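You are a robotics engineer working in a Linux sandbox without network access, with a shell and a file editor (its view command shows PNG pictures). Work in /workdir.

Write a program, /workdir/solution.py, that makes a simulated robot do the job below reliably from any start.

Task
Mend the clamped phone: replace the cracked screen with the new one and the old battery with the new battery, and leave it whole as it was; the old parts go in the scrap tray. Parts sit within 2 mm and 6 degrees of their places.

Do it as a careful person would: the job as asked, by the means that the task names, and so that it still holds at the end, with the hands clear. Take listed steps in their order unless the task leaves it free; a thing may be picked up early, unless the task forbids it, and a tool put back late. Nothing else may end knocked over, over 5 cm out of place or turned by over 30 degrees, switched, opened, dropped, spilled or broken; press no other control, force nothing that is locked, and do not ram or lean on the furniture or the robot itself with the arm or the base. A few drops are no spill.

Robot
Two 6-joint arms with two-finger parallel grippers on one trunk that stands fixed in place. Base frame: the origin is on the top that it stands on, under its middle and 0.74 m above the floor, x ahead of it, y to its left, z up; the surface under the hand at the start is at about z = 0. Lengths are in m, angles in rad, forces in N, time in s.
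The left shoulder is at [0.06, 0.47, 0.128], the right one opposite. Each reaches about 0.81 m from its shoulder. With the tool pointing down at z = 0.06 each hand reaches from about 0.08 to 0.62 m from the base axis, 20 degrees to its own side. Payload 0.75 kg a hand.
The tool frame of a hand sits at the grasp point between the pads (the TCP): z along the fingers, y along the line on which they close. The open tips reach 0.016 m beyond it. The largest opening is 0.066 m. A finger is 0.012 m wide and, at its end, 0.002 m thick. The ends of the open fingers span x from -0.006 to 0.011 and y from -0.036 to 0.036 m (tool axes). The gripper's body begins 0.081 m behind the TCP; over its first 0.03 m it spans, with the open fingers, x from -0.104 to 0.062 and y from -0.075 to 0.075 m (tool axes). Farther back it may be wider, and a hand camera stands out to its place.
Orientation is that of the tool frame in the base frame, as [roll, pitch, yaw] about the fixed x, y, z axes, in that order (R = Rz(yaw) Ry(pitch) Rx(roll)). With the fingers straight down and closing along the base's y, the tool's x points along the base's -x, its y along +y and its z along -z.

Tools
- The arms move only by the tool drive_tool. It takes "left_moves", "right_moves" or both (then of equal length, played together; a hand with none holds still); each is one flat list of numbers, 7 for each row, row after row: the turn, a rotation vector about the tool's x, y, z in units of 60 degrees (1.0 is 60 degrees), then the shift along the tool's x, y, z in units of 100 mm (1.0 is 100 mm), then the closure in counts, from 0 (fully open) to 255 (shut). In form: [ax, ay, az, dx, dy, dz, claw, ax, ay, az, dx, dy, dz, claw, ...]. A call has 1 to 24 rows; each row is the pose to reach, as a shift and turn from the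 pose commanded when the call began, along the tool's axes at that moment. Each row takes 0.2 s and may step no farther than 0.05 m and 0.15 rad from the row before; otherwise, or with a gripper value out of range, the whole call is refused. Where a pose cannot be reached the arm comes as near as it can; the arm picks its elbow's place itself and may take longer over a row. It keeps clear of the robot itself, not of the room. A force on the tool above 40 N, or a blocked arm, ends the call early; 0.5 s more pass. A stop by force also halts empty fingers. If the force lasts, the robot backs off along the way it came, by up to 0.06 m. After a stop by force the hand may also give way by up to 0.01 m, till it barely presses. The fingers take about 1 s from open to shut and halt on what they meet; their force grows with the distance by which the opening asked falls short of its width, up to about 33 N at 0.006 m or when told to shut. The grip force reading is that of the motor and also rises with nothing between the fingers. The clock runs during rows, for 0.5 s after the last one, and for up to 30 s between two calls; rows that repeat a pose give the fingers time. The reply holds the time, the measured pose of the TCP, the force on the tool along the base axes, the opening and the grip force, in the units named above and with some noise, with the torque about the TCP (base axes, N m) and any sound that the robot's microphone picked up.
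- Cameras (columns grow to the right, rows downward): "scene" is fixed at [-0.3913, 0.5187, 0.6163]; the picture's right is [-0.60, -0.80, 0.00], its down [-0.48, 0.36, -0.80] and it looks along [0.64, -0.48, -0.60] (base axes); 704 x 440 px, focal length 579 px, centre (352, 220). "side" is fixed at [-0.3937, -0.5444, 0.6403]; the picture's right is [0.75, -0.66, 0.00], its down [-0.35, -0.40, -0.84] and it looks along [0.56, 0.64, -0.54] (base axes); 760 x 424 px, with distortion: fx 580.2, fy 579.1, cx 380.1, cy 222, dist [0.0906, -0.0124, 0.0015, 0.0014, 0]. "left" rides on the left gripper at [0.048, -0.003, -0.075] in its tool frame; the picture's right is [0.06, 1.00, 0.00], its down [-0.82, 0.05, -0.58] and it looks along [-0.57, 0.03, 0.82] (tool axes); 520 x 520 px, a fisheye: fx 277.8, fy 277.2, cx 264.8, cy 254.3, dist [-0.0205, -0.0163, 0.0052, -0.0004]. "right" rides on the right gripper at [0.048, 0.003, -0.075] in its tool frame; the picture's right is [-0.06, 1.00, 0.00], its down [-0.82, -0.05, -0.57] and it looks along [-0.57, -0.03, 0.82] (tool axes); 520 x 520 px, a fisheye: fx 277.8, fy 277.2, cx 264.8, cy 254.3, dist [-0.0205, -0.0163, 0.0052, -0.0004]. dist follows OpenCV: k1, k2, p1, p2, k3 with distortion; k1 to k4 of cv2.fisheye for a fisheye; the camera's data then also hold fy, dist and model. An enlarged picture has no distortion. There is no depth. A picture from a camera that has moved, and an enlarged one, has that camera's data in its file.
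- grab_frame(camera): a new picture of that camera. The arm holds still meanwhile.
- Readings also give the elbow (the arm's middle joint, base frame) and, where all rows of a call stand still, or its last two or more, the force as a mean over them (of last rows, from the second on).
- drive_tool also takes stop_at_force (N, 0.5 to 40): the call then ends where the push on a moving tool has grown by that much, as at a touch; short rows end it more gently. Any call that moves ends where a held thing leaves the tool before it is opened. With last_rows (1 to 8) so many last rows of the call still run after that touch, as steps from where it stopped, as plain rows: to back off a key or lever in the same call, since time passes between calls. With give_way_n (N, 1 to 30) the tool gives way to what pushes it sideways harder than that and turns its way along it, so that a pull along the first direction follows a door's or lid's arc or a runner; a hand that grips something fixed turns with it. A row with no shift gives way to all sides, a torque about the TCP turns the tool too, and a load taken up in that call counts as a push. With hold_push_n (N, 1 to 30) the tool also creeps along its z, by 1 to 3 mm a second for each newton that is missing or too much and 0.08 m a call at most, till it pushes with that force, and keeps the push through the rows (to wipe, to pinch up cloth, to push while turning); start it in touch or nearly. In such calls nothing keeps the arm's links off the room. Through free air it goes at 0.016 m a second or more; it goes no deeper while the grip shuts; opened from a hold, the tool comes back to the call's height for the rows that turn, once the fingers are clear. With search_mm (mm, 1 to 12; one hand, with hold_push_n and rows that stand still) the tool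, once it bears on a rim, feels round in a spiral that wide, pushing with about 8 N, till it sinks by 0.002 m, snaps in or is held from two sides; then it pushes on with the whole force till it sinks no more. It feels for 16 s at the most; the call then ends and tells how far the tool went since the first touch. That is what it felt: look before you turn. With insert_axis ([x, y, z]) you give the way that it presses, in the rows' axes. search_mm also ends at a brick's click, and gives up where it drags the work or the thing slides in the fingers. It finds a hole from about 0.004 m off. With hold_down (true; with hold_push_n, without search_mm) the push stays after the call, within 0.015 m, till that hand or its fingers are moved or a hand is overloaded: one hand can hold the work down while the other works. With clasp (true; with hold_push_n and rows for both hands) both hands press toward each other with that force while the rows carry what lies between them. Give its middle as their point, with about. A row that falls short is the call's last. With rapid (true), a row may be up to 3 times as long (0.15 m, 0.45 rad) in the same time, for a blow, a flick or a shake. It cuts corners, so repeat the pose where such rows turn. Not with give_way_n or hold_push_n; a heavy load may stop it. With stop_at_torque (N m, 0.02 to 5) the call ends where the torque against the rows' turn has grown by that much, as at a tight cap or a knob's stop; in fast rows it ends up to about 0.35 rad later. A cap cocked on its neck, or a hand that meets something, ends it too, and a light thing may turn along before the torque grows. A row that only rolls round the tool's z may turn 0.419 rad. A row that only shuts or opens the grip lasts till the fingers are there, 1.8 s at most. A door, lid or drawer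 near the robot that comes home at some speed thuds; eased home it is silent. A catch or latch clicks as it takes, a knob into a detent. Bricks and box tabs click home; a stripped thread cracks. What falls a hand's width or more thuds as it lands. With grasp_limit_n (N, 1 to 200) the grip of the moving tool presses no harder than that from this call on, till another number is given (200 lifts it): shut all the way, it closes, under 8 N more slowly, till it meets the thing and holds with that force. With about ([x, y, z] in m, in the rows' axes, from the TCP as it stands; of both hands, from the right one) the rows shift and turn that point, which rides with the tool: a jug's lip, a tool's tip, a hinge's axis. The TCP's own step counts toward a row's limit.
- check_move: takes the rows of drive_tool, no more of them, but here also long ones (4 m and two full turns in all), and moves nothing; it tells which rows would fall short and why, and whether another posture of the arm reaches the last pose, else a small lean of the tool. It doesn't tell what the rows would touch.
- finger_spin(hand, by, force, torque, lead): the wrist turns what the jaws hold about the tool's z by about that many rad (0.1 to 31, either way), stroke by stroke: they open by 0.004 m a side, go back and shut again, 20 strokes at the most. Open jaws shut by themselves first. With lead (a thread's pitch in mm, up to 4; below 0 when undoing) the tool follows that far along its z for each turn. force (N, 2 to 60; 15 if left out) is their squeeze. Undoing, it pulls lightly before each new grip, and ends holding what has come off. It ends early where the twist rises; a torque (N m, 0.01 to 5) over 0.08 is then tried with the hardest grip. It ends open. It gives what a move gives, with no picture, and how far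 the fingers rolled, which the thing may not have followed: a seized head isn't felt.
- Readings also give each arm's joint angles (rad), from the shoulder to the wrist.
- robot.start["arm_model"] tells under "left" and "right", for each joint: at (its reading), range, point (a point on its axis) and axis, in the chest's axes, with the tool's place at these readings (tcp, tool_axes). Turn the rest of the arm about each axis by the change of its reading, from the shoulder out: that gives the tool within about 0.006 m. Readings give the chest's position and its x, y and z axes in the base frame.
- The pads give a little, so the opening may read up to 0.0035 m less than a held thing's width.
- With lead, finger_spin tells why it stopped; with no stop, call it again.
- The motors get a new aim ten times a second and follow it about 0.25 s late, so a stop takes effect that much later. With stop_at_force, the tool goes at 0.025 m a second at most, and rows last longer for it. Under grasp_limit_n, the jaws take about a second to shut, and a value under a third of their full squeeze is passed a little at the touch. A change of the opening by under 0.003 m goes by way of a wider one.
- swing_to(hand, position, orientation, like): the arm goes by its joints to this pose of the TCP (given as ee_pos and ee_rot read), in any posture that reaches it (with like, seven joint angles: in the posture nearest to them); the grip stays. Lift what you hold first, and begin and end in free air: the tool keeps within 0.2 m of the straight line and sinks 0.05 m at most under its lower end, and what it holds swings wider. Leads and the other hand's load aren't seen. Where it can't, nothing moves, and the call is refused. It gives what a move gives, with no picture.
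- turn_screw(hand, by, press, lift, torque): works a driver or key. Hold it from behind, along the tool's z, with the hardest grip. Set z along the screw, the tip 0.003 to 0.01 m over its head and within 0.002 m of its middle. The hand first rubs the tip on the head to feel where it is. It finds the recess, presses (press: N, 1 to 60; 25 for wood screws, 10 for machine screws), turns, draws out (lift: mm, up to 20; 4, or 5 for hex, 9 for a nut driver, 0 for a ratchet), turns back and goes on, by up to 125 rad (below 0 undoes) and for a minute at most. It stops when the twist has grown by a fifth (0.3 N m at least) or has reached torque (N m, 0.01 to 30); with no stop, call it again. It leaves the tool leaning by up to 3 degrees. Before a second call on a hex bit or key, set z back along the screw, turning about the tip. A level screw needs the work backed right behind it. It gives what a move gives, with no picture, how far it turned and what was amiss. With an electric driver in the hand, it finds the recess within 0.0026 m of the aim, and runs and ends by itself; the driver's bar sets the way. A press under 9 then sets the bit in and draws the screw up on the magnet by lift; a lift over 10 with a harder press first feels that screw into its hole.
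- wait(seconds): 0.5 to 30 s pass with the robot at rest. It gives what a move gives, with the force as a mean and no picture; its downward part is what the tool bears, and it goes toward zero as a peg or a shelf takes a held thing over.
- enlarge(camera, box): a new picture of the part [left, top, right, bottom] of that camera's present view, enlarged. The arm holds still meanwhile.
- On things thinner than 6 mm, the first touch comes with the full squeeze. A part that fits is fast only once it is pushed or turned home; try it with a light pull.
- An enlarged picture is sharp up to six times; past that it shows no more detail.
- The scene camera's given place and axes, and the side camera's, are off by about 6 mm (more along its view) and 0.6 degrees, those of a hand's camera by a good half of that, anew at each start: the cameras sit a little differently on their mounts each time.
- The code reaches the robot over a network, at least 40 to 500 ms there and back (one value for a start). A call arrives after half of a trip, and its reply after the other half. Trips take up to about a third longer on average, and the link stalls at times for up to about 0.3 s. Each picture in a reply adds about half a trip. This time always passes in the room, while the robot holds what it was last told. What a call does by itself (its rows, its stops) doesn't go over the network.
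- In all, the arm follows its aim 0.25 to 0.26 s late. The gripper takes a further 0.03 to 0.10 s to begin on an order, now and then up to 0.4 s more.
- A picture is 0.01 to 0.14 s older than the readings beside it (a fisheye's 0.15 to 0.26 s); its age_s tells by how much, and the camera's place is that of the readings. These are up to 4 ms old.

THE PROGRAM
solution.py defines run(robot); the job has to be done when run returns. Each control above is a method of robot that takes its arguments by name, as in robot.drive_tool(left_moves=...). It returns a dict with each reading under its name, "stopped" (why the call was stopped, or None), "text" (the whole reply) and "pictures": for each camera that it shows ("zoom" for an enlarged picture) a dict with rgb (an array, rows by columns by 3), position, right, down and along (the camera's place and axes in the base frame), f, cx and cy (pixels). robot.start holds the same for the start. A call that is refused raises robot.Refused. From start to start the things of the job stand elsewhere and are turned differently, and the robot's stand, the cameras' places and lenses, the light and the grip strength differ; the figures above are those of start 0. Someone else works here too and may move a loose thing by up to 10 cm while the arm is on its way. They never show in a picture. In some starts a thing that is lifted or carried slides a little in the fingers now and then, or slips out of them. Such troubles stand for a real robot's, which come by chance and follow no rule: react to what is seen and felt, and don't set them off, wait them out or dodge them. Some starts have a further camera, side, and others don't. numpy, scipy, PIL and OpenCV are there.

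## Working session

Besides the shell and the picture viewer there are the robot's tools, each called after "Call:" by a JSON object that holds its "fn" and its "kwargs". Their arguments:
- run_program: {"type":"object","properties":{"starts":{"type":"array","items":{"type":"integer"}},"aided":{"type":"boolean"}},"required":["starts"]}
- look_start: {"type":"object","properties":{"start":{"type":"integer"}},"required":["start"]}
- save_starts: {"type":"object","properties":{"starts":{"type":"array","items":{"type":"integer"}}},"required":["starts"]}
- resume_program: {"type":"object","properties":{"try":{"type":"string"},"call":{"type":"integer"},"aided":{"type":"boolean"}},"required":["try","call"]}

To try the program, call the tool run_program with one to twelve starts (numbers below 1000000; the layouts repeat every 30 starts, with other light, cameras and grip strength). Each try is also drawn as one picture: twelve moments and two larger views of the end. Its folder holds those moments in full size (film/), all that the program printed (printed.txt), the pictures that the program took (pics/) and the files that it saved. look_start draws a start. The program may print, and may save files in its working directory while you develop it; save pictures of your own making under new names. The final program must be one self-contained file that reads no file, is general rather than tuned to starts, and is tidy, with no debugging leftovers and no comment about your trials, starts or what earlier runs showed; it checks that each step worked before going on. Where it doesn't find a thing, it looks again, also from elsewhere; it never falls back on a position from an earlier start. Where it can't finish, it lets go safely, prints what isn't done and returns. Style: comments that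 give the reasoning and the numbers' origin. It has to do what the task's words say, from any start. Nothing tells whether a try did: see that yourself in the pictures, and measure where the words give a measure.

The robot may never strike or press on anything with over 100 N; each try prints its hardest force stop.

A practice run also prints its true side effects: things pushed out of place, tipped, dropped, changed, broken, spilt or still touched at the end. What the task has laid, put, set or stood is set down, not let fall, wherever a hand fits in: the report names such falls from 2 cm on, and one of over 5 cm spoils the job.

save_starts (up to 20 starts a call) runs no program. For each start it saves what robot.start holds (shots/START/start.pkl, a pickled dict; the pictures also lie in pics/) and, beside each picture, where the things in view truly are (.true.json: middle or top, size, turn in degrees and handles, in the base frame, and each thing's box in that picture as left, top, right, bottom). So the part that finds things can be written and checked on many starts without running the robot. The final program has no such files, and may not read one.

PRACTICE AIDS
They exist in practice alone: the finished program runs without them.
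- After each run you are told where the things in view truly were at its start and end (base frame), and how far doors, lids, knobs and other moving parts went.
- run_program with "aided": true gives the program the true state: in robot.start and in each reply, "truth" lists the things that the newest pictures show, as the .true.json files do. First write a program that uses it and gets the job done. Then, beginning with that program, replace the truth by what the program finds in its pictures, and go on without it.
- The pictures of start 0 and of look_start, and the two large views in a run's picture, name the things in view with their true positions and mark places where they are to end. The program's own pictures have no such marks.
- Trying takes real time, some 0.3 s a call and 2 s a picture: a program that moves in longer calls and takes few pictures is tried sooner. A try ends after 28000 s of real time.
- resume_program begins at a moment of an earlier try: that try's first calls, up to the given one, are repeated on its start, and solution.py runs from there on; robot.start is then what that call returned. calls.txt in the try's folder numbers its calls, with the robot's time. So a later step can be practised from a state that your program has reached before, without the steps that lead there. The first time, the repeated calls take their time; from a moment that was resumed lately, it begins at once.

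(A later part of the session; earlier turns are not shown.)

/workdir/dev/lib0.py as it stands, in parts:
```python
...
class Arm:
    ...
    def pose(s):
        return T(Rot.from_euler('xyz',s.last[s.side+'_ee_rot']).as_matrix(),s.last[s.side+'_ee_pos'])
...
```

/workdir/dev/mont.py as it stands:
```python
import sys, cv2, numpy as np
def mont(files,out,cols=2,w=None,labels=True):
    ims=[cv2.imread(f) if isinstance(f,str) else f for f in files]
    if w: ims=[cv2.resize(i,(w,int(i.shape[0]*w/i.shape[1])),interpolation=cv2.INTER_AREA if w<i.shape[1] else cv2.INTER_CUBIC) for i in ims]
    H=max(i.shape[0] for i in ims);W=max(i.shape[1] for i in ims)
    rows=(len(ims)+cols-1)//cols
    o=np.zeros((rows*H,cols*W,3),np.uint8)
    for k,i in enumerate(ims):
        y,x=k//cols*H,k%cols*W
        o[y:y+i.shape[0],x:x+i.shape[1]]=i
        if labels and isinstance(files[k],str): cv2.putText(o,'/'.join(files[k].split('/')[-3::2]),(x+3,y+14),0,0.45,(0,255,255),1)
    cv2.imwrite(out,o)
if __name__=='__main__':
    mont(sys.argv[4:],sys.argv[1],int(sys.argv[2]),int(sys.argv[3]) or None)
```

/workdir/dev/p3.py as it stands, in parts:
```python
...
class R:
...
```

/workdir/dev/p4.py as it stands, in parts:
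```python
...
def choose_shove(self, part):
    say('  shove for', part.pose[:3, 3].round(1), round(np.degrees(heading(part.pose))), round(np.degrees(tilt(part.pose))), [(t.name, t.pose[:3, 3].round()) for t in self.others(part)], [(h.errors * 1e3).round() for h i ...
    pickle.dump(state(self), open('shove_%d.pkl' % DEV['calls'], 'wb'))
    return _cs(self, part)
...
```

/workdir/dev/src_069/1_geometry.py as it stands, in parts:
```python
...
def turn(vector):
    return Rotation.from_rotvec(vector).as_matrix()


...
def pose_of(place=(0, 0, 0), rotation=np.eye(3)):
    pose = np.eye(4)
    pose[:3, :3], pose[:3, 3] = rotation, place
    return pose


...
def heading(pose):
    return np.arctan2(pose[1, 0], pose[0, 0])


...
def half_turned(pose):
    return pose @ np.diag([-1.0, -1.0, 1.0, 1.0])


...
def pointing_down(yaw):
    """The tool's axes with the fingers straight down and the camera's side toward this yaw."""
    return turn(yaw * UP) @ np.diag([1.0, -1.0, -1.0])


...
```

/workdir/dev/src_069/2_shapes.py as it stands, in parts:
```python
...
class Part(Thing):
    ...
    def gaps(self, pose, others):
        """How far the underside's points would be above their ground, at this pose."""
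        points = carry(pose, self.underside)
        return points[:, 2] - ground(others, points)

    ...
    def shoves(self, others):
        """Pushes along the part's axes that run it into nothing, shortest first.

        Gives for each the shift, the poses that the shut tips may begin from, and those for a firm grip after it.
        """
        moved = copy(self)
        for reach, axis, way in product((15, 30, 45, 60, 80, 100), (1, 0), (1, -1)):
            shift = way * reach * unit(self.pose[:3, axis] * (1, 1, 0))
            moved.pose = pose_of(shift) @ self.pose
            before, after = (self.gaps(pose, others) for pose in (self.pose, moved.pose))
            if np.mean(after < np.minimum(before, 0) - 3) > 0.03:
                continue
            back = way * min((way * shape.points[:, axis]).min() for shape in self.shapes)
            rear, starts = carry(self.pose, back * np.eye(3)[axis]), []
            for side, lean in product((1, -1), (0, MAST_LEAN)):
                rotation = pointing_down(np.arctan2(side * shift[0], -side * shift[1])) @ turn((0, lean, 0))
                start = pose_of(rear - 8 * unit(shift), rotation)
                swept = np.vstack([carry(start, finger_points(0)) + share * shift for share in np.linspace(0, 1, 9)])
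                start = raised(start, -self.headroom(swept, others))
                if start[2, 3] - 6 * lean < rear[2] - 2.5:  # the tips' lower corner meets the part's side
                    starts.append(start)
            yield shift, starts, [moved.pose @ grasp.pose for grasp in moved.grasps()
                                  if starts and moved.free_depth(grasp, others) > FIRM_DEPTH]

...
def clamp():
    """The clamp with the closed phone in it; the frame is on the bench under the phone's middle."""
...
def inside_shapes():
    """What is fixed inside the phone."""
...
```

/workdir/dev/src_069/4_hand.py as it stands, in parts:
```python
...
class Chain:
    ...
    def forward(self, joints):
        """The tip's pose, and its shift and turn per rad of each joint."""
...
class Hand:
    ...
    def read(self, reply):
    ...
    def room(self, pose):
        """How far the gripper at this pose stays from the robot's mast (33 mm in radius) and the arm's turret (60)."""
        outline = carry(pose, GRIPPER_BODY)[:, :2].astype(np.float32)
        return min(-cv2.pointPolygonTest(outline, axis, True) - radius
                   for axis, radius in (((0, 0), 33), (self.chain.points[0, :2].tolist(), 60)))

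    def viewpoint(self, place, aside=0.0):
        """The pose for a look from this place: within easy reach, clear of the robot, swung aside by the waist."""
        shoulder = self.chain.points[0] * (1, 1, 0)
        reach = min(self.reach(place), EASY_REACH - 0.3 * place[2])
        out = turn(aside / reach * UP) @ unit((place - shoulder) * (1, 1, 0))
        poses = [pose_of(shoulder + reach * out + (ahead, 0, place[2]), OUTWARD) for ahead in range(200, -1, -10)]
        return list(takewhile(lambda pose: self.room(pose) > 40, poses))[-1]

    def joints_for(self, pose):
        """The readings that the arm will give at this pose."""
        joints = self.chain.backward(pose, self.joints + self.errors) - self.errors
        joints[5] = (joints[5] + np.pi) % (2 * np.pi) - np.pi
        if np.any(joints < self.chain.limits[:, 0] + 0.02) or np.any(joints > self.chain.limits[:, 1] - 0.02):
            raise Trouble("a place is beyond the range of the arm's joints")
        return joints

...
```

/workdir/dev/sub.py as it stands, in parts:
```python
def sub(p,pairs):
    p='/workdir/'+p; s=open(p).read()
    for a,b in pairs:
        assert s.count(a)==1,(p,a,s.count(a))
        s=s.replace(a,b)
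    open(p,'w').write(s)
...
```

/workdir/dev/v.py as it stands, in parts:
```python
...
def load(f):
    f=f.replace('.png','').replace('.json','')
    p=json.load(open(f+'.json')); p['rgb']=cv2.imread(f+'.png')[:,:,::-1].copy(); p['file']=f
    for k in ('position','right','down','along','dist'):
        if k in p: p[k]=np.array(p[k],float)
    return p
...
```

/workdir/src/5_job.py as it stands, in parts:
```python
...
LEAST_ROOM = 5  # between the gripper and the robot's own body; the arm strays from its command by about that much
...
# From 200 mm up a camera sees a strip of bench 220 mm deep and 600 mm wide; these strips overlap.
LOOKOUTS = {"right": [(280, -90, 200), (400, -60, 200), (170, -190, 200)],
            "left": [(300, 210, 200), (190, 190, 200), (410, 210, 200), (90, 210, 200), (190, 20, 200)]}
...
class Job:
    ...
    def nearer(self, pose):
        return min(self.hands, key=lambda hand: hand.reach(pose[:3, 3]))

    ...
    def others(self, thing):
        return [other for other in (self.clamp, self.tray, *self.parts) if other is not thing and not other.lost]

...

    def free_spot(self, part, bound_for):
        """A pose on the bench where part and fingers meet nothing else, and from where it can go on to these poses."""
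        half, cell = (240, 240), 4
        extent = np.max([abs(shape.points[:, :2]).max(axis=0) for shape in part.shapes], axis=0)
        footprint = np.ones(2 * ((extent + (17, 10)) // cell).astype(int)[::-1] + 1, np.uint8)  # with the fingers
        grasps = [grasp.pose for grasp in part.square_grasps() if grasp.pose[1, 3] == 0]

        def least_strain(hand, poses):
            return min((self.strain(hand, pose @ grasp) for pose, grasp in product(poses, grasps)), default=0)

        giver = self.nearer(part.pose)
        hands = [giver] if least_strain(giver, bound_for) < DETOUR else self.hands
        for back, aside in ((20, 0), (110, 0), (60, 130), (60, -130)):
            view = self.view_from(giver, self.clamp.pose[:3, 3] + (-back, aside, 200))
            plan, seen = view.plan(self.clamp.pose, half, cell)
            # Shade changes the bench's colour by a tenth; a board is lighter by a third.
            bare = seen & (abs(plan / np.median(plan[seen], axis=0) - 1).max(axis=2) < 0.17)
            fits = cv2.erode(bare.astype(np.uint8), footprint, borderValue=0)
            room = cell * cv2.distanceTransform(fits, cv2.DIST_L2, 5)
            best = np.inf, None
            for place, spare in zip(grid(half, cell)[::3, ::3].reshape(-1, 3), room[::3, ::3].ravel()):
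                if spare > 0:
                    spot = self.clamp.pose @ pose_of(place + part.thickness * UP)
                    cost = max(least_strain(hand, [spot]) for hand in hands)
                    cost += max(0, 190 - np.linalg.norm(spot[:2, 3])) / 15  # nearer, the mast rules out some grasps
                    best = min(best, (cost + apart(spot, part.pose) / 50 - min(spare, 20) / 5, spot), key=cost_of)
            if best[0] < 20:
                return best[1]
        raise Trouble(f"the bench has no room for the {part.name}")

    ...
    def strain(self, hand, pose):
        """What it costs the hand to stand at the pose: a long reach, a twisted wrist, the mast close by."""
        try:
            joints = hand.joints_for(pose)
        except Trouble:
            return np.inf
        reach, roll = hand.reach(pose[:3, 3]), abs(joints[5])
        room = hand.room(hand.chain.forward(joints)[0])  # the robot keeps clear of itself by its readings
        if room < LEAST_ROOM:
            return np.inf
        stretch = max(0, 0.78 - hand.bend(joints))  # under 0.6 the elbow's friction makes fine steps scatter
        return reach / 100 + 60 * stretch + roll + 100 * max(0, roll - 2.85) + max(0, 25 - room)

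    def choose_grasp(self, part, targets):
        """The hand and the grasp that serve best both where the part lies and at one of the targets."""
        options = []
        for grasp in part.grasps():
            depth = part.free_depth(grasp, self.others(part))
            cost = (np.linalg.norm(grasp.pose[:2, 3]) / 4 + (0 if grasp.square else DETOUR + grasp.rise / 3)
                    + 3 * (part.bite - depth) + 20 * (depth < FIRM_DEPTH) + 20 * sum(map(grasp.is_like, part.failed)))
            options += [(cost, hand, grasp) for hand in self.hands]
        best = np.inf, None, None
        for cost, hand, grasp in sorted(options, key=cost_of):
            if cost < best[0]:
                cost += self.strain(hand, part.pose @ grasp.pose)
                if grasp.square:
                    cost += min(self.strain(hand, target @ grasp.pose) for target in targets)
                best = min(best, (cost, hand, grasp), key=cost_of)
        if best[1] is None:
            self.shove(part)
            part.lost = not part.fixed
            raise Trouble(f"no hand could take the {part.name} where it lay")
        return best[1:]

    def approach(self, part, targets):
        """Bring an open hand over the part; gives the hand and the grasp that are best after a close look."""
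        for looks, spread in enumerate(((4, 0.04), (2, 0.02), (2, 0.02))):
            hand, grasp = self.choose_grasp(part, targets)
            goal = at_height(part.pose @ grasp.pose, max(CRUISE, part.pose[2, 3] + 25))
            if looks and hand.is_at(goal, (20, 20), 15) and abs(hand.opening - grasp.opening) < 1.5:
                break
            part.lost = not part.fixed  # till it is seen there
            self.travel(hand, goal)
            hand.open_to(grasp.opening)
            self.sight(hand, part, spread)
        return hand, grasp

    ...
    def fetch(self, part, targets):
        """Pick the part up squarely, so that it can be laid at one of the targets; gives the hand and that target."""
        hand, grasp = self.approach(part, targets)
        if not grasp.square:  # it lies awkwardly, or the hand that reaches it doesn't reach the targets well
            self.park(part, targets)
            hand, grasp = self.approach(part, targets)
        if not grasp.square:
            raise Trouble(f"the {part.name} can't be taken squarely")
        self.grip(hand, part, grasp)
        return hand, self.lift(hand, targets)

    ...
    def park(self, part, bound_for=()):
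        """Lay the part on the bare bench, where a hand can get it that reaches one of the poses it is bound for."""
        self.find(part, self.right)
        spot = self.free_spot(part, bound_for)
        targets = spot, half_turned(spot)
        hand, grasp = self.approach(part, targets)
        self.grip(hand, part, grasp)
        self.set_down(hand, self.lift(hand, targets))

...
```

```bash
cd /workdir; dev/log.sh 072 518 600 | cut -c1-200 | head -50; cat src/3_vision.py | sed -n 1,262p
```

```text
[518 957.6] glide right [155 -215 205] j6 1.12 [-1.43 0.69 -1] [0.1 0.1 0.2]
[520 959.0] search bracket 0.20 (([152.3, -212.1, 23]), (140.5), (35.1)) [0.012, -0.068, 0.002]
[520 959.0] !!!! TROUBLE the bracket is nowhere to be seen ['<lambda>', 'install', 'find']
[522 966.7] open right 66.0 -> 66.1 0.0
[524 969.2] open left 66.0 -> 65.7 0.0
[524 969.2] ==== STEP 7 put back the bracket
[525 972.8] glide right [280 -340 180] j6 0.45 [0.1 1.35 0.22] [-0 -0.1 -0.1]
[526 977.9] glide left [202 -24 170] j6 1.26 [-0.53 -0.18 1.51] [-0.1 0.1 -0.1]
[528 979.2] follow clamp 0.97 moved [0.24 0.16 0.39] [-0 -0 -0.1] 
[529 982.3] glide left [132 -4 140] j6 1.39 [0.07 -1.44 0.6] [0.3 -0.1 0.3]
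[531 983.6] follow clamp 0.97 moved [-0.04 1.36 -0.85] [-0.1 0.1 -0.1] 
[532 986.6] glide left [172 26 140] j6 1.29 [0.56 -0.23 -0.54] [0.2 -0.1 0.1]
[534 988.0] follow clamp 0.98 moved [-0.55 0.43 -0.21] [0.1 -0 0.1] 
[534 988.0] search bracket 0.47 (([201.3, -12 , 27]), (32.7), (8.8)) [0.012, -0.068, 0.002]
[534 988.0] search bracket 0.55 (([149.3, -103 , 16.9]), (82.6), (0.1)) [0.012, -0.068, 0.002]
[534 988.0] search bracket 0.51 (([196.6, 118.6, 29.9]), (153.0), (9.4)) [0.012, -0.068, 0.002]
[534 988.0] search bracket 0.47 (([165.2, 20.6, 27.5]), (39.2), (8.5)) [0.012, -0.068, 0.002]
[534 988.0] search bracket 0.53 (([210.2, -27.5, 26]), (127.8), (51.6)) [0.012, -0.068, 0.002]
[534 988.0] search bracket 0.52 (([181.3, 16.8, 30.5]), (136.0), (0.3)) [0.012, -0.068, 0.002]
[534 988.0] search bracket 0.56 (([211.8, 74.3, 26.6]), (129.1), (8.5)) [0.012, -0.068, 0.002]
[534 988.0] search bracket 0.53 (([211 , 54.3, 27.4]), (130.0), (8.6)) [0.012, -0.068, 0.002]
[534 988.0] search bracket 0.55 (([211.2, 54.4, 27.2]), (127.8), (0.5)) [0.012, -0.068, 0.002]
[534 988.0] JOINT bracket 0.42 (([165.5, 20.5, 25.1]), (43.3), (8.6)) [[0.012, -0.068, 0.002], -90.0, 0]
[535 1013.9] glide left [275 210 230] j6 0.85 [-0.22 -1.07 -0.99] [0.3 -0.1 -0.1]
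[537 1015.3] follow clamp 0.87 moved [-0.68 0.46 -0.92] [0.5 -0.4 0] 
[537 1015.3] follow clamp 0.89 moved [-0.22 0.66 -0.58] [0.8 -1.5 -0] 
[537 1015.3] search bracket 0.52 (([179.6, -8.7, 28.3]), (143.7), (7.2)) [0.012, -0.068, 0.002]
[538 1024.3] glide left [165 190 230] j6 1.19 [-0.27 0.31 -0.53] [0 -0 0.3]
[541 1027.0] follow clamp 0.94 moved [-1.01 -0.24 -1.7] [0.3 0.4 0.1] 
[541 1027.0] search bracket 0.60 (([211.3, 69.9, 29.4]), (43.7), (9.0)) [0.012, -0.068, 0.002]
[542 1036.7] glide left [385 210 230] j6 0.67 [0.25 0.51 0.2] [-0.1 0.2 -0.1]
[545 1039.4] search bracket 0.46 (([552.1, 269.8, 9]), (138.3), (0.4)) [0.012, -0.068, 0.002]
[546 1049.9] glide left [65 210 230] j6 1.53 [0.21 0.15 -0.58] [0.1 0.3 0.2]
[548 1051.3] follow clamp 1.00 moved [-1.37 -0.24 -1.94] [-0 0.2 0.1] 
[548 1051.3] search bracket 0.55 (([102.5, 66.1, 6.1]), (39.3), (0.4)) [0.012, -0.068, 0.002]
[549 1061.0] glide left [165 20 230] j6 1.33 [2.54 -0.54 1.35] [-0.2 0.3 0.3]
[551 1062.4] follow clamp 0.87 moved [5.23 -0.89 2.56] [-0.3 0.1 -0.2] 
[551 1062.4] follow clamp 0.87 moved [5.21 -0.92 2.72] [-0.4 0.1 -0.2] 
[551 1062.4] search bracket 0.54 (([211.9, 74.3, 28.4]), (131.8), (9.5)) [0.012, -0.068, 0.002]
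[552 1072.1] glide left [280 340 180] j6 0.51 [0.48 0.06 0.71] [-0.1 0.1 -0.2]
[553 1076.2] glide right [255 -90 230] j6 1.01 [-1.47 -1.02 -1.27] [0.1 -0 0.1]
[555 1077.6] follow clamp 0.87 moved [1.87 3.38 2.65] [-0.1 -0.4 0.2] 
[555 1077.6] follow clamp 0.88 moved [2.03 3.12 3.26] [-0.4 -0.8 0.2] 
[555 1077.6] search bracket 0.54 (([179.4, 132.2, 28.1]), (45.7), (14.6)) [0.012, -0.068, 0.002]
[556 1084.4] glide right [362 -77 230] j6 0.83 [-0.76 -1.18 -2.15] [-0.2 -0 0]
[558 1085.7] search bracket 0.62 (([583.4, -47.3, 8.8]), (30.0), (0.2)) [0.012, -0.068, 0.002]
[559 1093.7] glide right [145 -190 230] j6 1.18 [-1.02 0.8 0.14] [-0.3 0.1 -0.2]
[561 1095.1] search bracket 0.88 (([168.2, -173.7, 12.9]), (82.0), (47.0)) [0.012, -0.068, 0.002]
[562 1101.6] glide right [143 -124 170] j6 1.24 [-1.4 -2.44 -1.37] [-0.1 0.1 -0]
[566 1107.8] glide right [203 -224 170] j6 0.95 [1.54 -0.47 -0.47] [-0 0.2 -0]


# ------------------------------------------------------------------------------------------ vision
# Agreement is the share of a thing's edges that the pictures bear out. Glare and shadow may hide a third
# of a true outline, and among clutter a chance one may match half. So a thing counts as SEEN where it is
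# expected, as FOUND elsewhere, and as SURE when no further look is needed.

SEEN, FOUND, SURE = 0.5, 0.65, 0.9


def camera_pose(picture):
    """The camera's pose as the arm's readings give it."""
    axes = [picture["right"], picture["down"], picture["along"]]
    return pose_of(1000 * np.array(picture["position"]), rotation_from(axes))


class View:
    """A picture from a hand's camera, whole (a fisheye) or enlarged, and that camera's pose."""

    def __init__(self, picture, pose):
        self.pose = pose
        self.fisheye = picture["dist"] if picture.get("model") == "fisheye" else None
        self.focal = np.array([picture["f"], picture.get("fy", picture["f"])])
        # The given centre counts from a pixel's corner; these shifts make both kinds of picture agree.
        self.centre = np.array([picture["cx"], picture["cy"]]) - (0.3 if self.fisheye is None else 0.65)
        rgb = picture["rgb"].astype(np.float32) / 255
        self.soft = cv2.GaussianBlur(rgb, (0, 0), 0.8)
        self.light = rgb ** 2.2
        self.clear = np.zeros(rgb.shape[:2], np.uint8)
        self.clear[4:-4, 4:-4] = 1
        if self.fisheye is not None:
            rows, columns = np.indices(self.clear.shape)
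            self.clear[np.hypot(columns - self.centre[0], rows - self.centre[1]) > 282] = 0  # the lens's rim

    def project(self, points):
        local = carry(inverse(self.pose), points)
        if self.fisheye is None:
            return local[..., :2] / np.maximum(local[..., 2:], 1.0) * self.focal + self.centre
        angle = np.arctan2(np.linalg.norm(local[..., :2], axis=-1), local[..., 2])
        radius = angle * np.polyval([*self.fisheye[::-1], 1], angle ** 2)
        return unit(local[..., :2]) * radius[..., None] * self.focal + self.centre

    def shows(self, pixels):
        rows, columns = self.clear.shape
        pixels = np.clip(pixels, 0, (columns - 1, rows - 1)).astype(int)
        return self.clear[pixels[..., 1], pixels[..., 0]] > 0

    def blank_fingers(self, tip, opening):
        """Rule out the fingers and all of the gripper beyond them."""
        covered = np.zeros_like(self.clear)
        for side in (1, -1):
            near, first, second, far = finger_corners(opening, side)
            ring = [first, second, far + 0.6 * (far - second), far + (10, 40 * side, -30),
                    near + 0.7 * (near - first), first]
            edge = np.concatenate([np.linspace(a, b, 12) for a, b in zip(ring, ring[1:])])
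            cv2.fillPoly(covered, [np.clip(self.project(carry(tip, edge)), -3000, 3000).astype(np.int32)], 1)
        rim = 2 * int(self.focal[0] / 70) + 1  # 4 fisheye pixels
        self.clear[cv2.dilate(covered, np.ones((rim, rim), np.uint8)) > 0] = 0

    def plan(self, pose, half, cell):
        """The pose's xy plane as seen from straight above (rows along y), and where it is in sight."""
        pixels = self.project(carry(pose, grid(half, cell)))
        return sample(self.soft, pixels), self.shows(pixels)


def sample(image, pixels):
    flat = pixels.astype(np.float32).reshape(len(pixels), -1, 2)
    values = cv2.remap(image, flat, None, cv2.INTER_LINEAR, borderMode=cv2.BORDER_REPLICATE)
    return values.reshape(*pixels.shape[:-1], -1)


def toned(steps, tones):
    """How well colour steps agree with the edges' tones; never below 0, as glare can reverse a true edge."""
    return np.maximum(np.sum(steps * tones[..., :3], axis=-1), np.linalg.norm(steps, axis=-1) * tones[..., 3])


class Edges:
    """The points of a thing's edges that a view should show, if the thing is at the given pose."""

    def __init__(self, view, thing, pose, covers):
        self.view = view
        eye = carry(inverse(pose), view.pose[:3, 3])
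        found = []
        for number, shape in enumerate(thing.shapes):
            if shape.tone is not None:
                points, along = shape.outline(eye)
                seen = view.shows(view.project(carry(pose, points)))
                for other in thing.shapes:
                    if other is not shape:
                        seen &= ~other.hides(eye, points)
                found.append((points, along, np.tile(shape.tone, (len(seen), 1)), np.full(len(seen), number), seen))
        points, *found, seen = map(np.concatenate, zip(*found))
        for cover in covers:
            if apart(cover.pose, pose) < np.linalg.norm(cover.half) + np.linalg.norm(thing.half) + 30:
                into = inverse(cover.pose) @ pose
                line = carry(into, eye), carry(into, points)
                seen &= ~cover.solids[0].crowds(*line, 4 * np.linalg.norm(line[0]) / view.focal[0])  # 4 pixels
                for solid in cover.solids:
                    seen &= ~solid.hides(*line)
        self.points, along, self.tones, self.owners = (values[seen] for values in (points, *found))
        self.pixels = view.project(carry(pose, self.points))
        self.along = unit(view.project(carry(pose, self.points + 0.1 * along)) - self.pixels)
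        self.across = self.along[:, ::-1] * (-1, 1)
        self.found, self.strength = self.pixels, np.zeros(len(self.points))

    def seek(self, reach):
        """Find the picture's own edge within reach pixels across each point."""
        if not len(self.points):
            return self
        steps = np.arange(-reach - 3, reach + 3.1, 0.5)
        strips = (self.pixels[:, None, None] + steps[:, None, None] * self.across[:, None, None]
                  + np.array([-2, 0, 2])[:, None] * self.along[:, None, None])
        colour = sample(self.view.soft, strips).mean(axis=2)
        change, steps = colour[:, 4:] - colour[:, :-4], steps[2:-2]
        fit = toned(change, self.tones[:, None])
        peak = (fit >= np.roll(fit, 1, axis=1)) & (fit > np.roll(fit, -1, axis=1)) & (abs(steps) <= reach)
        best = np.argmax(peak * np.sqrt(fit) * np.exp(-0.5 * (steps / reach) ** 2), axis=1)
        chosen = np.arange(len(best)), best
        # Grain makes steps of about 0.008; one of 0.04 is surely an edge.
        self.strength = peak[chosen] * np.clip((fit[chosen] - 0.008) / 0.03, 0, 1)
        # The lens blurs light, not grey values, so the edge is the centroid of the slope in linear light.
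        light = sample(self.view.light, strips).mean(axis=2)
        slope = np.maximum(np.sum((light[:, 3:-1] - light[:, 1:-3]) * change[chosen][:, None], axis=2), 0)
        place = steps[best]
        for _ in range(3):
            weight = slope ** 2 * np.exp(-0.5 * ((steps - place[:, None]) / 1.3) ** 2)
            place = (weight @ steps + 1e-15 * place) / (weight.sum(axis=1) + 1e-15)
        self.found = self.pixels + place[:, None] * self.across
        return self

    def misses(self, pose):
        return np.sum((self.view.project(carry(pose, self.points)) - self.found) * self.across, axis=1)


def fit(views, thing, pose, expected, spread, reaches, covers=()):
    """Refine the pose till the thing's edges lie on those of the pictures.

    spread (shift and turn, or all six of their parts) says how far it is likely to be from the expected
    pose; that settles what the pictures leave open. Edges that disagree with the rest lose their weight.
    """
    stiffness = np.repeat(spread, 6 // len(spread)) ** -2.0
    probes = np.diag([0.01] * 3 + [1e-4] * 3)
    for reach in reaches:
        edges = [Edges(view, thing, pose, covers).seek(reach) for view in views]
        strength = np.concatenate([e.strength for e in edges])
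        for round_ in range(1, 5):
            misses, *moved = (np.concatenate([e.misses(p) for e in edges])
                              for p in [pose] + [nudged(pose, probe) for probe in probes])
            slopes = (np.transpose(moved) - misses[:, None]) / probes.diagonal()
            weight = strength / (1 + (misses / max(0.5, reach / 2 / round_)) ** 2) ** 2
            pose = nudged(pose, -np.linalg.solve(slopes.T @ (slopes * weight[:, None]) + np.diag(stiffness),
                                                 slopes.T @ (weight * misses) + stiffness * offset(pose, expected)))
    return pose


def agreement(views, thing, pose, covers=()):
    """The share of the thing's edges that the pictures bear out.

    For a thing that may have moved, and so be mistaken, it is little more than that of a telling shape.
    """
    edges = [Edges(view, thing, pose, covers).seek(2) for view in views]
    good = np.concatenate([(abs(e.misses(pose)) < 1.2) & (e.strength > 0.2) for e in edges])
    owners = np.concatenate([e.owners for e in edges])
    if len(good) < 25:
        return 0.0
    shares = [good[owners == k].mean() + 0.2 for k, shape in enumerate(thing.shapes)
              if shape.telling and not thing.fixed and np.sum(owners == k) >= 8]
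    return min([good.mean()] + shares)


def slide(view, thing, pose, span, covers=()):
    """Shift the pose in its own plane, by up to span, to where the edges agree best."""
    edges = Edges(view, thing, pose, covers)
    if len(edges.points) < 10:
        return pose
    soft = cv2.GaussianBlur(view.soft, (0, 0), 1.6)
    steps = np.linspace(-span, span, 25)
    shifts = np.stack(np.meshgrid(steps, steps, [0.0]), axis=-1).reshape(-1, 3)
    pixels = view.project(carry(pose, edges.points + shifts[:, None]))
    change = sample(soft, pixels + 1.5 * edges.across) - sample(soft, pixels - 1.5 * edges.across)
    score = np.mean(np.tanh(toned(change, edges.tones) / 0.06) * view.shows(pixels), axis=1)
    return pose @ pose_of(shifts[np.argmax(score)])


def follow(views, thing, expected, spread, covers=()):
    """The thing's pose near the expected one, and its agreement. The first view is the fisheye's.

    A fit can lock on to a neighbouring edge. So it looks no farther than the spread calls for, and
    a wide one starts both as expected and from the best shift.
    """
    if max(spread) < 1:
        pose = fit(views, thing, expected, expected, spread, (4, 3, 2), covers)
        return pose, agreement(views, thing, pose, covers)
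    results = []
    for pose in (expected, slide(views[0], thing, expected, 3 * max(spread), covers)):
        pose = fit(views[:1], thing, pose, expected, spread, (7, 5, 3, 2), covers)
        if len(views) > 1:
            pose = fit(views, thing, pose, expected, spread, (6, 4, 3, 2), covers)
        results.append((pose, agreement(views, thing, pose, covers)))
    return max(results, key=score_of)


def edge_votes(view, place, cells, cell, tone):
    """For 24 directions, how much each cell of a level square looks like an edge that faces that way."""
    plan, seen = view.plan(pose_of(place), [cells * cell] * 2, cell)
    plan = cv2.GaussianBlur(plan, (0, 0), 1.1)
    by_x, by_y = cv2.Sobel(plan, -1, 1, 0, scale=0.35), cv2.Sobel(plan, -1, 0, 1, scale=0.35)
    seen = cv2.erode(seen.astype(np.uint8), np.ones((3, 3), np.uint8))
    return [np.tanh(toned(by_x * np.cos(a) + by_y * np.sin(a), tone) / 0.05).astype(np.float32) * seen
            for a in np.arange(24) * np.pi / 12]


def outline_scores(view, thing, place, radius, span):
    """Try the thing's top outlines, lying level, at every spot within radius of the place and yaw within the span.

    Gives each spot's best score and yaw, and the distance between spots.
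    """
    cell = np.clip(max(thing.half) / 22, 0.8, 4.5)
    shapes = [shape for shape in thing.shapes if shape.tone is not None]
    extent = max(np.linalg.norm(shape.points[:, :2], axis=1).max() for shape in shapes)
    inner, border = round(radius / cell), int(extent / cell) + 1
    votes = [edge_votes(view, place + shape.high[2] * UP, inner + border, cell, shape.tone) for shape in shapes]
    size = 2 * inner + 1
    best, best_yaw = np.full((size, size), -np.inf), np.zeros((size, size))
    for yaw in np.arange(*span, 1.5 * cell / extent):
        score = np.zeros((size, size), np.float32)
        for shape, maps in zip(shapes, votes):
            stride = max(1, len(shape.points) // 30)
            points = np.round(shape.points[::stride] @ turn(yaw * UP).T / cell).astype(int) + border
            facing = np.arctan2(shape.normals[::stride, 1], shape.normals[::stride, 0]) + yaw
            for (x, y, _), k in zip(points, np.round(facing * 12 / np.pi).astype(int) % 24):
                score += maps[k][y:y + size, x:x + size] / len(points)
        best_yaw[score > best] = yaw
        best = np.maximum(best, score)
    return best, best_yaw, cell


def search(view, thing, place, radius, covers, yaw=None):
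    """The thing's likeliest pose within radius of the place, at about this yaw if one is given, and its agreement."""
    span = (0, np.pi if thing.symmetric else 2 * np.pi) if yaw is None else (yaw - 0.1, yaw + 0.11)
    scores, yaws, cell = outline_scores(view, thing, place, radius, span)
    best = None, 0.0
    for _ in range(16):
        row, column = np.unravel_index(np.argmax(scores), scores.shape)
        scores[max(0, row - 7):row + 8, max(0, column - 7):column + 8] = -np.inf
        spot = (np.array([column, row]) - len(scores) // 2) * cell
        for start in thing.starts(view, pose_of(place + np.r_[spot, 0], turn(yaws[row, column] * UP)), covers):
            pose = fit([view], thing, start, start, (8.0, 0.06), (7, 5, 4, 3, 2), covers)
            score = agreement([view], thing, pose, covers)
            if 0.3 < score < 0.95:  # a side may have caught on a shadow; a wider pass frees it
                again = fit([view], thing, pose, start, (8.0, 0.06), (10, 8, 6, 4, 3, 2), covers)
                pose, score = max((pose, score), (again, agreement([view], thing, again, covers)), key=score_of)
            # The leaflet's pictures of the parts fit only at a wrong height or slant, and a thing that
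            # is mostly out of sight can't be told from others.
            if (score > best[1] and abs(pose[2, 3] - place[2]) < 30 and tilt(pose) < tilt(start) + 0.3
                    and in_sight(view, thing, pose) > 0.45 and thing.may_be_at(view, pose, covers)):
                best = pose, score
        if best[1] > SURE or np.isinf(scores).all():
            break
    return best
```

```bash
cd /workdir; cat > dev/p5.py <<'E'
exec(open('/workdir/dev/p3.py').read().split("if __name__")[0])
S=pickle.load(open(glob.glob('/workdir/runs/072_start147/state99_*.pkl')[0],'rb'))
r=R(); r.start=S['start']; j=Job(r)
for t in [j.clamp,j.tray]+j.parts: t.__dict__.update(S['things'][t.name])
j.clamp.shapes=j.clamp.solids; j.clamp.shapes+=inside_shapes()
for h in j.hands: h.errors=S['hands'][h.side]['errors']; h.joints=S['hands'][h.side]['joints']; print(h.side,(h.errors*1e3).round())
b=j.bracket; b.lost=False; b.fixed=False
for lean in (0.35,0.5):
  MAST_LEAN=lean
  for p in ((12,-68,4),(9.8,-62.8,6.2),(10,-58,6)):
    b.pose=pose_of(p); c=j.choose_shove(b)
    rooms=[max(min(j.right.room(j.right.chain.forward(j.right.joints_for(pose_of(s*sh)@st))[0]) for s in np.linspace(0,1.1,5)) for st in sts) for sh,sts,g in b.shoves(j.others(b)) if sts and sh[0]>70]
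    print(lean,p,np.round(rooms),c and (c[0].side,c[1][:3,3].round(),c[2].round()))
E
time python3 dev/p5.py; grep -n "MAST_LEAN" src/*.py
```

```text
right [  6. -18.  24.  19. -47.  75.]
left [ 14. -24.  44. -24. -42.  17.]
src/2_shapes.py:224:            for side, lean in product((1, -1), (0, MAST_LEAN)):
src/2_shapes.py:343:MAST_LEAN = 0.35  # leaning back by this, the tips get 35 mm nearer to the robot's mast, and the rear mount stays highTraceback (most recent call last):
  File "/workdir/dev/p5.py", line 12, in <module>
    rooms=[max(min(j.right.room(j.right.chain.forward(j.right.joints_for(pose_of(s*sh)@st))[0]) for s in np.linspace(0,1.1,5)) for st in sts) for sh,sts,g in b.shoves(j.others(b)) if sts and sh[0]>70]
           ~~~^^^^^^^^^^^^^^^^^^^^^^^^^^^^^^^^^^^^^^^^^^^^^^^^^^^^^^^^^^^^^^^^^^^^^^^^^^^^^^^^^^^^^^^^^^^^^^^^^^^^^^^^^^^^^^^^^^^^^^^^^^^^^^^
  File "/workdir/dev/p5.py", line 12, in <genexpr>
    rooms=[max(min(j.right.room(j.right.chain.forward(j.right.joints_for(pose_of(s*sh)@st))[0]) for s in np.linspace(0,1.1,5)) for st in sts) for sh,sts,g in b.shoves(j.others(b)) if sts and sh[0]>70]
               ~~~^^^^^^^^^^^^^^^^^^^^^^^^^^^^^^^^^^^^^^^^^^^^^^^^^^^^^^^^^^^^^^^^^^^^^^^^^^^^^^^^^^^^^^^^^^^^^^^^^^^^^^^^^^^^
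  File "/workdir/dev/p5.py", line 12, in <genexpr>
    rooms=[max(min(j.right.room(j.right.chain.forward(j.right.joints_for(pose_of(s*sh)@st))[0]) for s in np.linspace(0,1.1,5)) for st in sts) for sh,sts,g in b.shoves(j.others(b)) if sts and sh[0]>70]
                                                      ~~~~~~~~~~~~~~~~~~^^^^^^^^^^^^^^^^^^
  File "/workdir/src/4_hand.py", line 127, in joints_for
    raise Trouble("a place is beyond the range of the arm's joints")
Trouble: a place is beyond the range of the arm's joints

real	0m9.530s
user	0m8.948s
sys	0m0.109s
```

```bash
cd /workdir; python3 - <<'E'
s=open('dev/p5.py').read()
i=s.index('    rooms=')
s=s[:i]+'''    def rm(pose):
        try: return j.right.room(j.right.chain.forward(j.right.joints_for(pose))[0])
        except Trouble: return -99
    rooms=[(sh[0].round(),round(max(min(rm(pose_of(s*sh)@st) for s in np.linspace(0,1.1,5)) for st in sts)),round(min((j.strain(*q) for q in product(j.hands,g)),default=99))if g and min(j.strain(*q) for q in product(j.hands,g))<1e3 else None) for sh,sts,g in b.shoves(j.others(b)) if sts and sh[0]>55]
    print(lean,p,rooms,c and (c[0].side,c[1][:3,3].round(),c[2].round()),flush=True)
'''
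open('dev/p5.py','w').write(s)
E
time python3 dev/p5.py
```

```text
right [  6. -18.  24.  19. -47.  75.]
left [ 14. -24.  44. -24. -42.  17.]
0.35 (12, -68, 4) [(np.float64(60.0), -70, 19), (np.float64(80.0), -65, 7)] None
0.35 (9.8, -62.8, 6.2) [(np.float64(60.0), -74, 22), (np.float64(80.0), -69, 7)] None
0.35 (10, -58, 6) [(np.float64(60.0), -76, 24), (np.float64(80.0), -71, 7)] None
0.5 (12, -68, 4) [(np.float64(60.0), -70, 19), (np.float64(80.0), -65, 7)] ('right', array([ 35., -68.,   3.]), array([-100.,   -0.,   -0.]))
0.5 (9.8, -62.8, 6.2) [(np.float64(60.0), -74, 22), (np.float64(80.0), -69, 7)] ('right', array([ 33., -63.,   3.]), array([-100.,   -0.,   -0.]))
0.5 (10, -58, 6) [(np.float64(60.0), -76, 24), (np.float64(80.0), -71, 7)] ('right', array([ 33., -58.,   3.]), array([-100.,   -0.,   -0.]))
real	1m16.513s
user	1m6.977s
sys	0m0.080s
```

```bash
cd /workdir; python3 - <<'E'
exec(open('/workdir/dev/sub.py').read())
sub('src/2_shapes.py',[
("""            before, after = (self.gaps(pose, others) for pose in (self.pose, moved.pose))
            if np.mean(after < np.minimum(before, 0) - 3) > 0.03:
                continue
""","""            before, after = (self.gaps(pose, others) for pose in (self.pose, moved.pose))
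            rearward = moved.pose[0, 3] < min(0, self.pose[0, 3])  # behind the mast the bench soon ends
            if rearward or np.mean(after < np.minimum(before, 0) - 3) > 0.03:
                continue
"""),
("""            for side, lean in product((1, -1), (0, MAST_LEAN)):
                rotation = pointing_down(np.arctan2(side * shift[0], -side * shift[1])) @ turn((0, lean, 0))
""","""            for side, (lean, skew) in product((1, -1), PUSH_STANCES):
                rotation = pointing_down(np.arctan2(side * shift[0], -side * shift[1]) + skew) @ turn((0, lean, 0))
"""),
("""MAST_LEAN = 0.35  # leaning back by this, the tips get 35 mm nearer to the robot's mast, and the rear mount stays high
""","""# How a pushing hand may lean back and be turned askew. Leaning by 0.35, the tips get 35 mm nearer to the robot's
# mast, and the rear mount stays high. There the wrist is rolled to its stop, and a skew of 0.2 keeps it off that.
PUSH_STANCES = [(0, 0), (0.35, 0), (0.35, 0.2), (0.35, -0.2)]
"""),
])
sub('src/5_job.py',[
("""(170, -190, 200)],""","""(170, -190, 200), (70, -170, 200)],"""),
("""        if room < LEAST_ROOM:
            return np.inf
        stretch""","""        if room < LEAST_ROOM or roll > 3.08:  # a small move past the roll's stop would take a whole turn
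            return np.inf
        stretch"""),
("""    def free_spot(self, part, bound_for):
        \"\"\"A pose on the bench where part and fingers meet nothing else, and from where it can go on to these poses.\"\"\"
""","""    def free_spot(self, part, giver, bound_for):
        \"\"\"A bare place on the bench that the giver reaches, and from where the part can go on to these poses.\"\"\"
"""),
("""        giver = self.nearer(part.pose)
        hands = [giver]""","""        hands = [giver]"""),
("""    def choose_grasp(self, part, targets):""","""    def choose_grasp(self, part, targets, hands):"""),
("""for hand in self.hands]
        best = np.inf, None, None""","""for hand in hands]
        best = np.inf, None, None"""),
("""                    cost += min(self.strain(hand, target @ grasp.pose) for target in targets)""",
 """                    cost += min((self.strain(hand, target @ grasp.pose) for target in targets), default=0)"""),
("""    def approach(self, part, targets):""","""    def approach(self, part, targets, hands):"""),
("""            hand, grasp = self.choose_grasp(part, targets)""","""            hand, grasp = self.choose_grasp(part, targets, hands)"""),
("""        hand, grasp = self.approach(part, targets)
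        if not grasp.square:  # it lies awkwardly, or the hand that reaches it doesn't reach the targets well
            self.park(part, targets)
            hand, grasp = self.approach(part, targets)
""","""        hand, grasp = self.approach(part, targets, self.hands)
        if not grasp.square:  # it lies awkwardly, or the hand that reaches it doesn't reach the targets well
            self.park(part, targets)
            hand, grasp = self.approach(part, targets, self.hands)
"""),
("""        spot = self.free_spot(part, bound_for)
        targets = spot, half_turned(spot)
        hand, grasp = self.approach(part, targets)
""","""        giver, _ = self.choose_grasp(part, (), self.hands)
        spot = self.free_spot(part, giver, bound_for)
        targets = spot, half_turned(spot)
        hand, grasp = self.approach(part, targets, [giver])
"""),
])
s=open('dev/p5.py').read()
s=s[:s.index('for lean in')]+'''
for p in ((12,-68,4),(9.8,-62.8,6.2),(10,-58,6)):
    t0=time.time(); b.pose=pose_of(p); c=j.choose_shove(b)
    print(p,c and (c[0].side,c[1][:3,3].round(),round(np.degrees(heading(c[1]))),c[2].round(),[round(c[0].joints_for(pose_of(s*c[2])@c[1])[5],2) for s in (0,1.1)]),round(time.time()-t0),flush=True)
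print(j.right.viewpoint(np.array((70.,-170,200)))[:3,3])
'''
open('dev/p5.py','w').write(s)
E
awk 'length>120' src/*.py; python3 dev/p5.py
```

```text
right [  6. -18.  24.  19. -47.  75.]
left [ 14. -24.  44. -24. -42.  17.]
(12, -68, 4) ('right', array([-11., -68.,   2.]), 79, array([80.,  0.,  0.]), [np.float64(-2.51), np.float64(-2.9)]) 5
(9.8, -62.8, 6.2) None 7
(10, -58, 6) None 7
[  70. -170.  200.]
```

```bash
cd /workdir; python3 - <<'E'
s=open('dev/p5.py').read()
s=s[:s.index('for p in ((12')]+'''
def rm(pose):
    try: q=j.right.joints_for(pose); return round(j.right.room(j.right.chain.forward(q)[0])),round(float(q[5]),2)
    except Trouble: return None
for lean in (0.35,0.48):
  PUSH_STANCES=[(lean,0),(lean,.2),(lean,-.2)]
  for p in ((9.8,-62.8,6.2),(10,-58,6)):
    b.pose=pose_of(p)
    for sh,sts,g in b.shoves(j.others(b)):
        if 75<sh[0]<85:
            for st in sts:
                if heading(st)>0: print(lean,p,round(np.degrees(heading(st))),[rm(pose_of(s*sh)@st) for s in np.linspace(0,1.1,5)])
'''
open('dev/p6.py','w').write(s)
E
python3 dev/p6.py; ls runs | grep 058; cat runs/058*/printed.txt | head -40; python3 dev/mont.py dev/m1.png 2 700 runs/070_start147/pics/513_right.png runs/070_start147/film/11_*.png
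```

```text
right [  6. -18.  24.  19. -47.  75.]
left [ 14. -24.  44. -24. -42.  17.]
0.35 (9.8, -62.8, 6.2) 90 [(5, -2.87), (6, -2.97), None, None, (28, 2.99)]
0.35 (9.8, -62.8, 6.2) 101 [(4, 3.02), (6, 2.91), (13, 2.8), (23, 2.7), (36, 2.6)]
0.35 (9.8, -62.8, 6.2) 79 [(5, -2.51), (3, -2.6), (7, -2.69), (12, -2.79), (17, -2.89)]
0.35 (10, -58, 6) 90 [(0, -2.87), (1, -2.97), None, None, (24, 2.99)]
0.35 (10, -58, 6) 101 [(-1, 3.01), (2, 2.91), (8, 2.8), (19, 2.7), (32, 2.6)]
0.35 (10, -58, 6) 79 [(1, -2.52), (-2, -2.6), (3, -2.69), (7, -2.79), (12, -2.89)]
0.48 (9.8, -62.8, 6.2) 90 [(18, -2.64), (20, -2.79), (23, -2.97), None, (40, 2.93)]
0.48 (9.8, -62.8, 6.2) 101 [(18, 2.99), (20, 2.8), (26, 2.62), (35, 2.46), (47, 2.31)]
0.48 (9.8, -62.8, 6.2) 79 [(19, -2.18), (16, -2.28), (19, -2.39), (24, -2.52), (28, -2.67)]
0.48 (10, -58, 6) 90 [(13, -2.66), (15, -2.8), (19, -2.98), None, (36, 2.93)]
0.48 (10, -58, 6) 101 [(13, 2.98), (15, 2.8), (22, 2.62), (31, 2.46), (43, 2.32)]
0.48 (10, -58, 6) 79 [(14, -2.2), (11, -2.29), (15, -2.4), (19, -2.53), (24, -2.68)]
058_start0
0 0  -60 132  102   49?  43?  47? 158?  89   81  108  110  116   87 
0 0  -25 128   49?  41?  46? 105   79   87   81  107  110  112   89 
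0 0    0  56?  46?  52? 109  107   79   86   79  107  109  112   88 
0 0   30  53?  60? 114  109  107   78   88   79  108  107  113   64?
42 0  -60 123  111   47?  42?  45? 158?  69   69   90   93   96   70 
42 0  -25 114   47?  41?  45?  85   69   65   69   89   93   93   72 
42 0    0  54?  45?  51?  92?  88   70   64   68   87   91   92   70 
42 0   30  52?  59? 106?  91   87   67   63   70   90   90   94   62?
120 0  -60  89  103   45?  41?  44? 158?  ok   49   38   67   73   58 
120 0  -25  89   46?  40?  44?  57   ok   35   38   39   60   60   39 
120 0    0  53?  44?  50?  93?  52   ok   38   ok   52   54   57   34 
120 0   30   -    -    -    -    -    -    -    -    -    -    -    - 
0 0.35  -60  77   72   92   34? 149?  62   46   64   87   90   91   67 
0 0.35  -25  70   43?  35?  94?  85   64   44   64   87   90   88   72 
0 0.35    0  68   42?   -   89   87   64   41   63   87   89   90   70 
0 0.35   30   -    -    -    -    -    -    -    -    -    -    -    - 
169 END cpu 2
```

View /workdir/dev/m1.png

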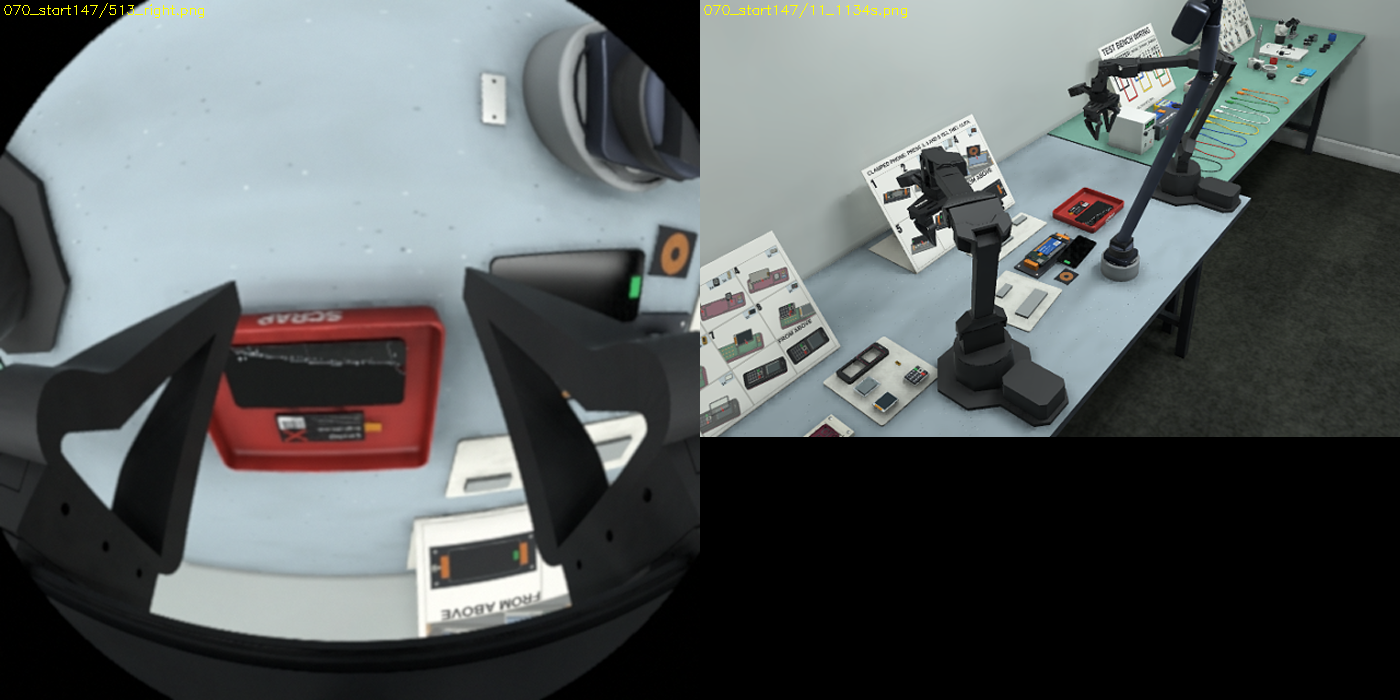

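```bash
cd /workdir; python3 - <<'E'
exec(open('/workdir/dev/sub.py').read())
sub('src/2_shapes.py',[
("""# How a pushing hand may lean back and be turned askew. Leaning by 0.35, the tips get 35 mm nearer to the robot's
# mast, and the rear mount stays high. There the wrist is rolled to its stop, and a skew of 0.2 keeps it off that.
PUSH_STANCES = [(0, 0), (0.35, 0), (0.35, 0.2), (0.35, -0.2)]
""","""# How a pushing hand may lean back and be turned askew. Leaning by 0.45, the tips get to the foot of the robot's mast
# and the rear mount stays 40 mm up. There the wrist is rolled to its stop, and a skew of 0.2 keeps it off that.
PUSH_STANCES = [(0, 0), (0.45, 0), (0.45, 0.2), (0.45, -0.2)]
""")])
E
dev/build.sh 'draw=1,first=7,last=7,at=445,tries=4,state="/workdir/runs/071_start147/state7_351.pkl",put=dict(bracket=(30,-90,4,True),coil=(98,106,4,False))' dev/p4.py
```

```text
(no output)
```

Call:
{"fn": "resume_program", "kwargs": {"try": "070_start147", "call": 445, "aided": true}}

```text
start 147: the program ran to its end; ended at 1110 s after 186 calls; force stops 0; side effects: none; picture: runs/073_start147/film.png
truly, at the start (base frame, m): new battery middle [0.189, 0.256, 0.014], turned -82.0 degrees; new screen middle [0.131, -0.009, 0.006], turned -82.0 degrees; cracked screen middle [0.193, 0.06, 0.027], turned -90.0 degrees; scrap top [0.218, -0.185, 0.004], turned -90.0 degrees; parts board middle [0.333, 0.06, 0.006], turned -90.0 degrees; leaflet middle [0.522, 0.116, 0.133], turned -89.0 degrees; scrap tray middle [0.218, -0.185, 0.012], turned -90.0 degrees; parts board middle [0.147, 0.252, 0.006], turned -82.0 degrees; earpiece middle [0.225, 0.57, 0.007], turned -90.0 degrees
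truly, at the end (base frame, m): new battery middle [0.193, 0.056, 0.023], turned -90.0 degrees; connector bracket middle [0.193, 0.095, 0.025], turned 89.0 degrees; coil plate middle [0.098, 0.106, 0.002], turned -90.0 degrees; new screen middle [0.133, 0.004, 0.006], turned -84.0 degrees; cracked screen middle [0.196, -0.183, 0.007], turned -90.0 degrees; old battery middle [0.252, -0.177, 0.006], turned -90.0 degrees; scrap top [0.218, -0.185, 0.004], turned -90.0 degrees; parts board middle [0.333, 0.06, 0.006], turned -90.0 degrees; parts board middle [0.147, 0.252, 0.006], turned -82.0 degrees; scrap tray middle [0.218, -0.185, 0.012], turned -90.0 degrees; leaflet middle [0.522, 0.116, 0.133], turned -89.0 degrees
T no hand could take the bracket where it lay
629 END cpu 41
```

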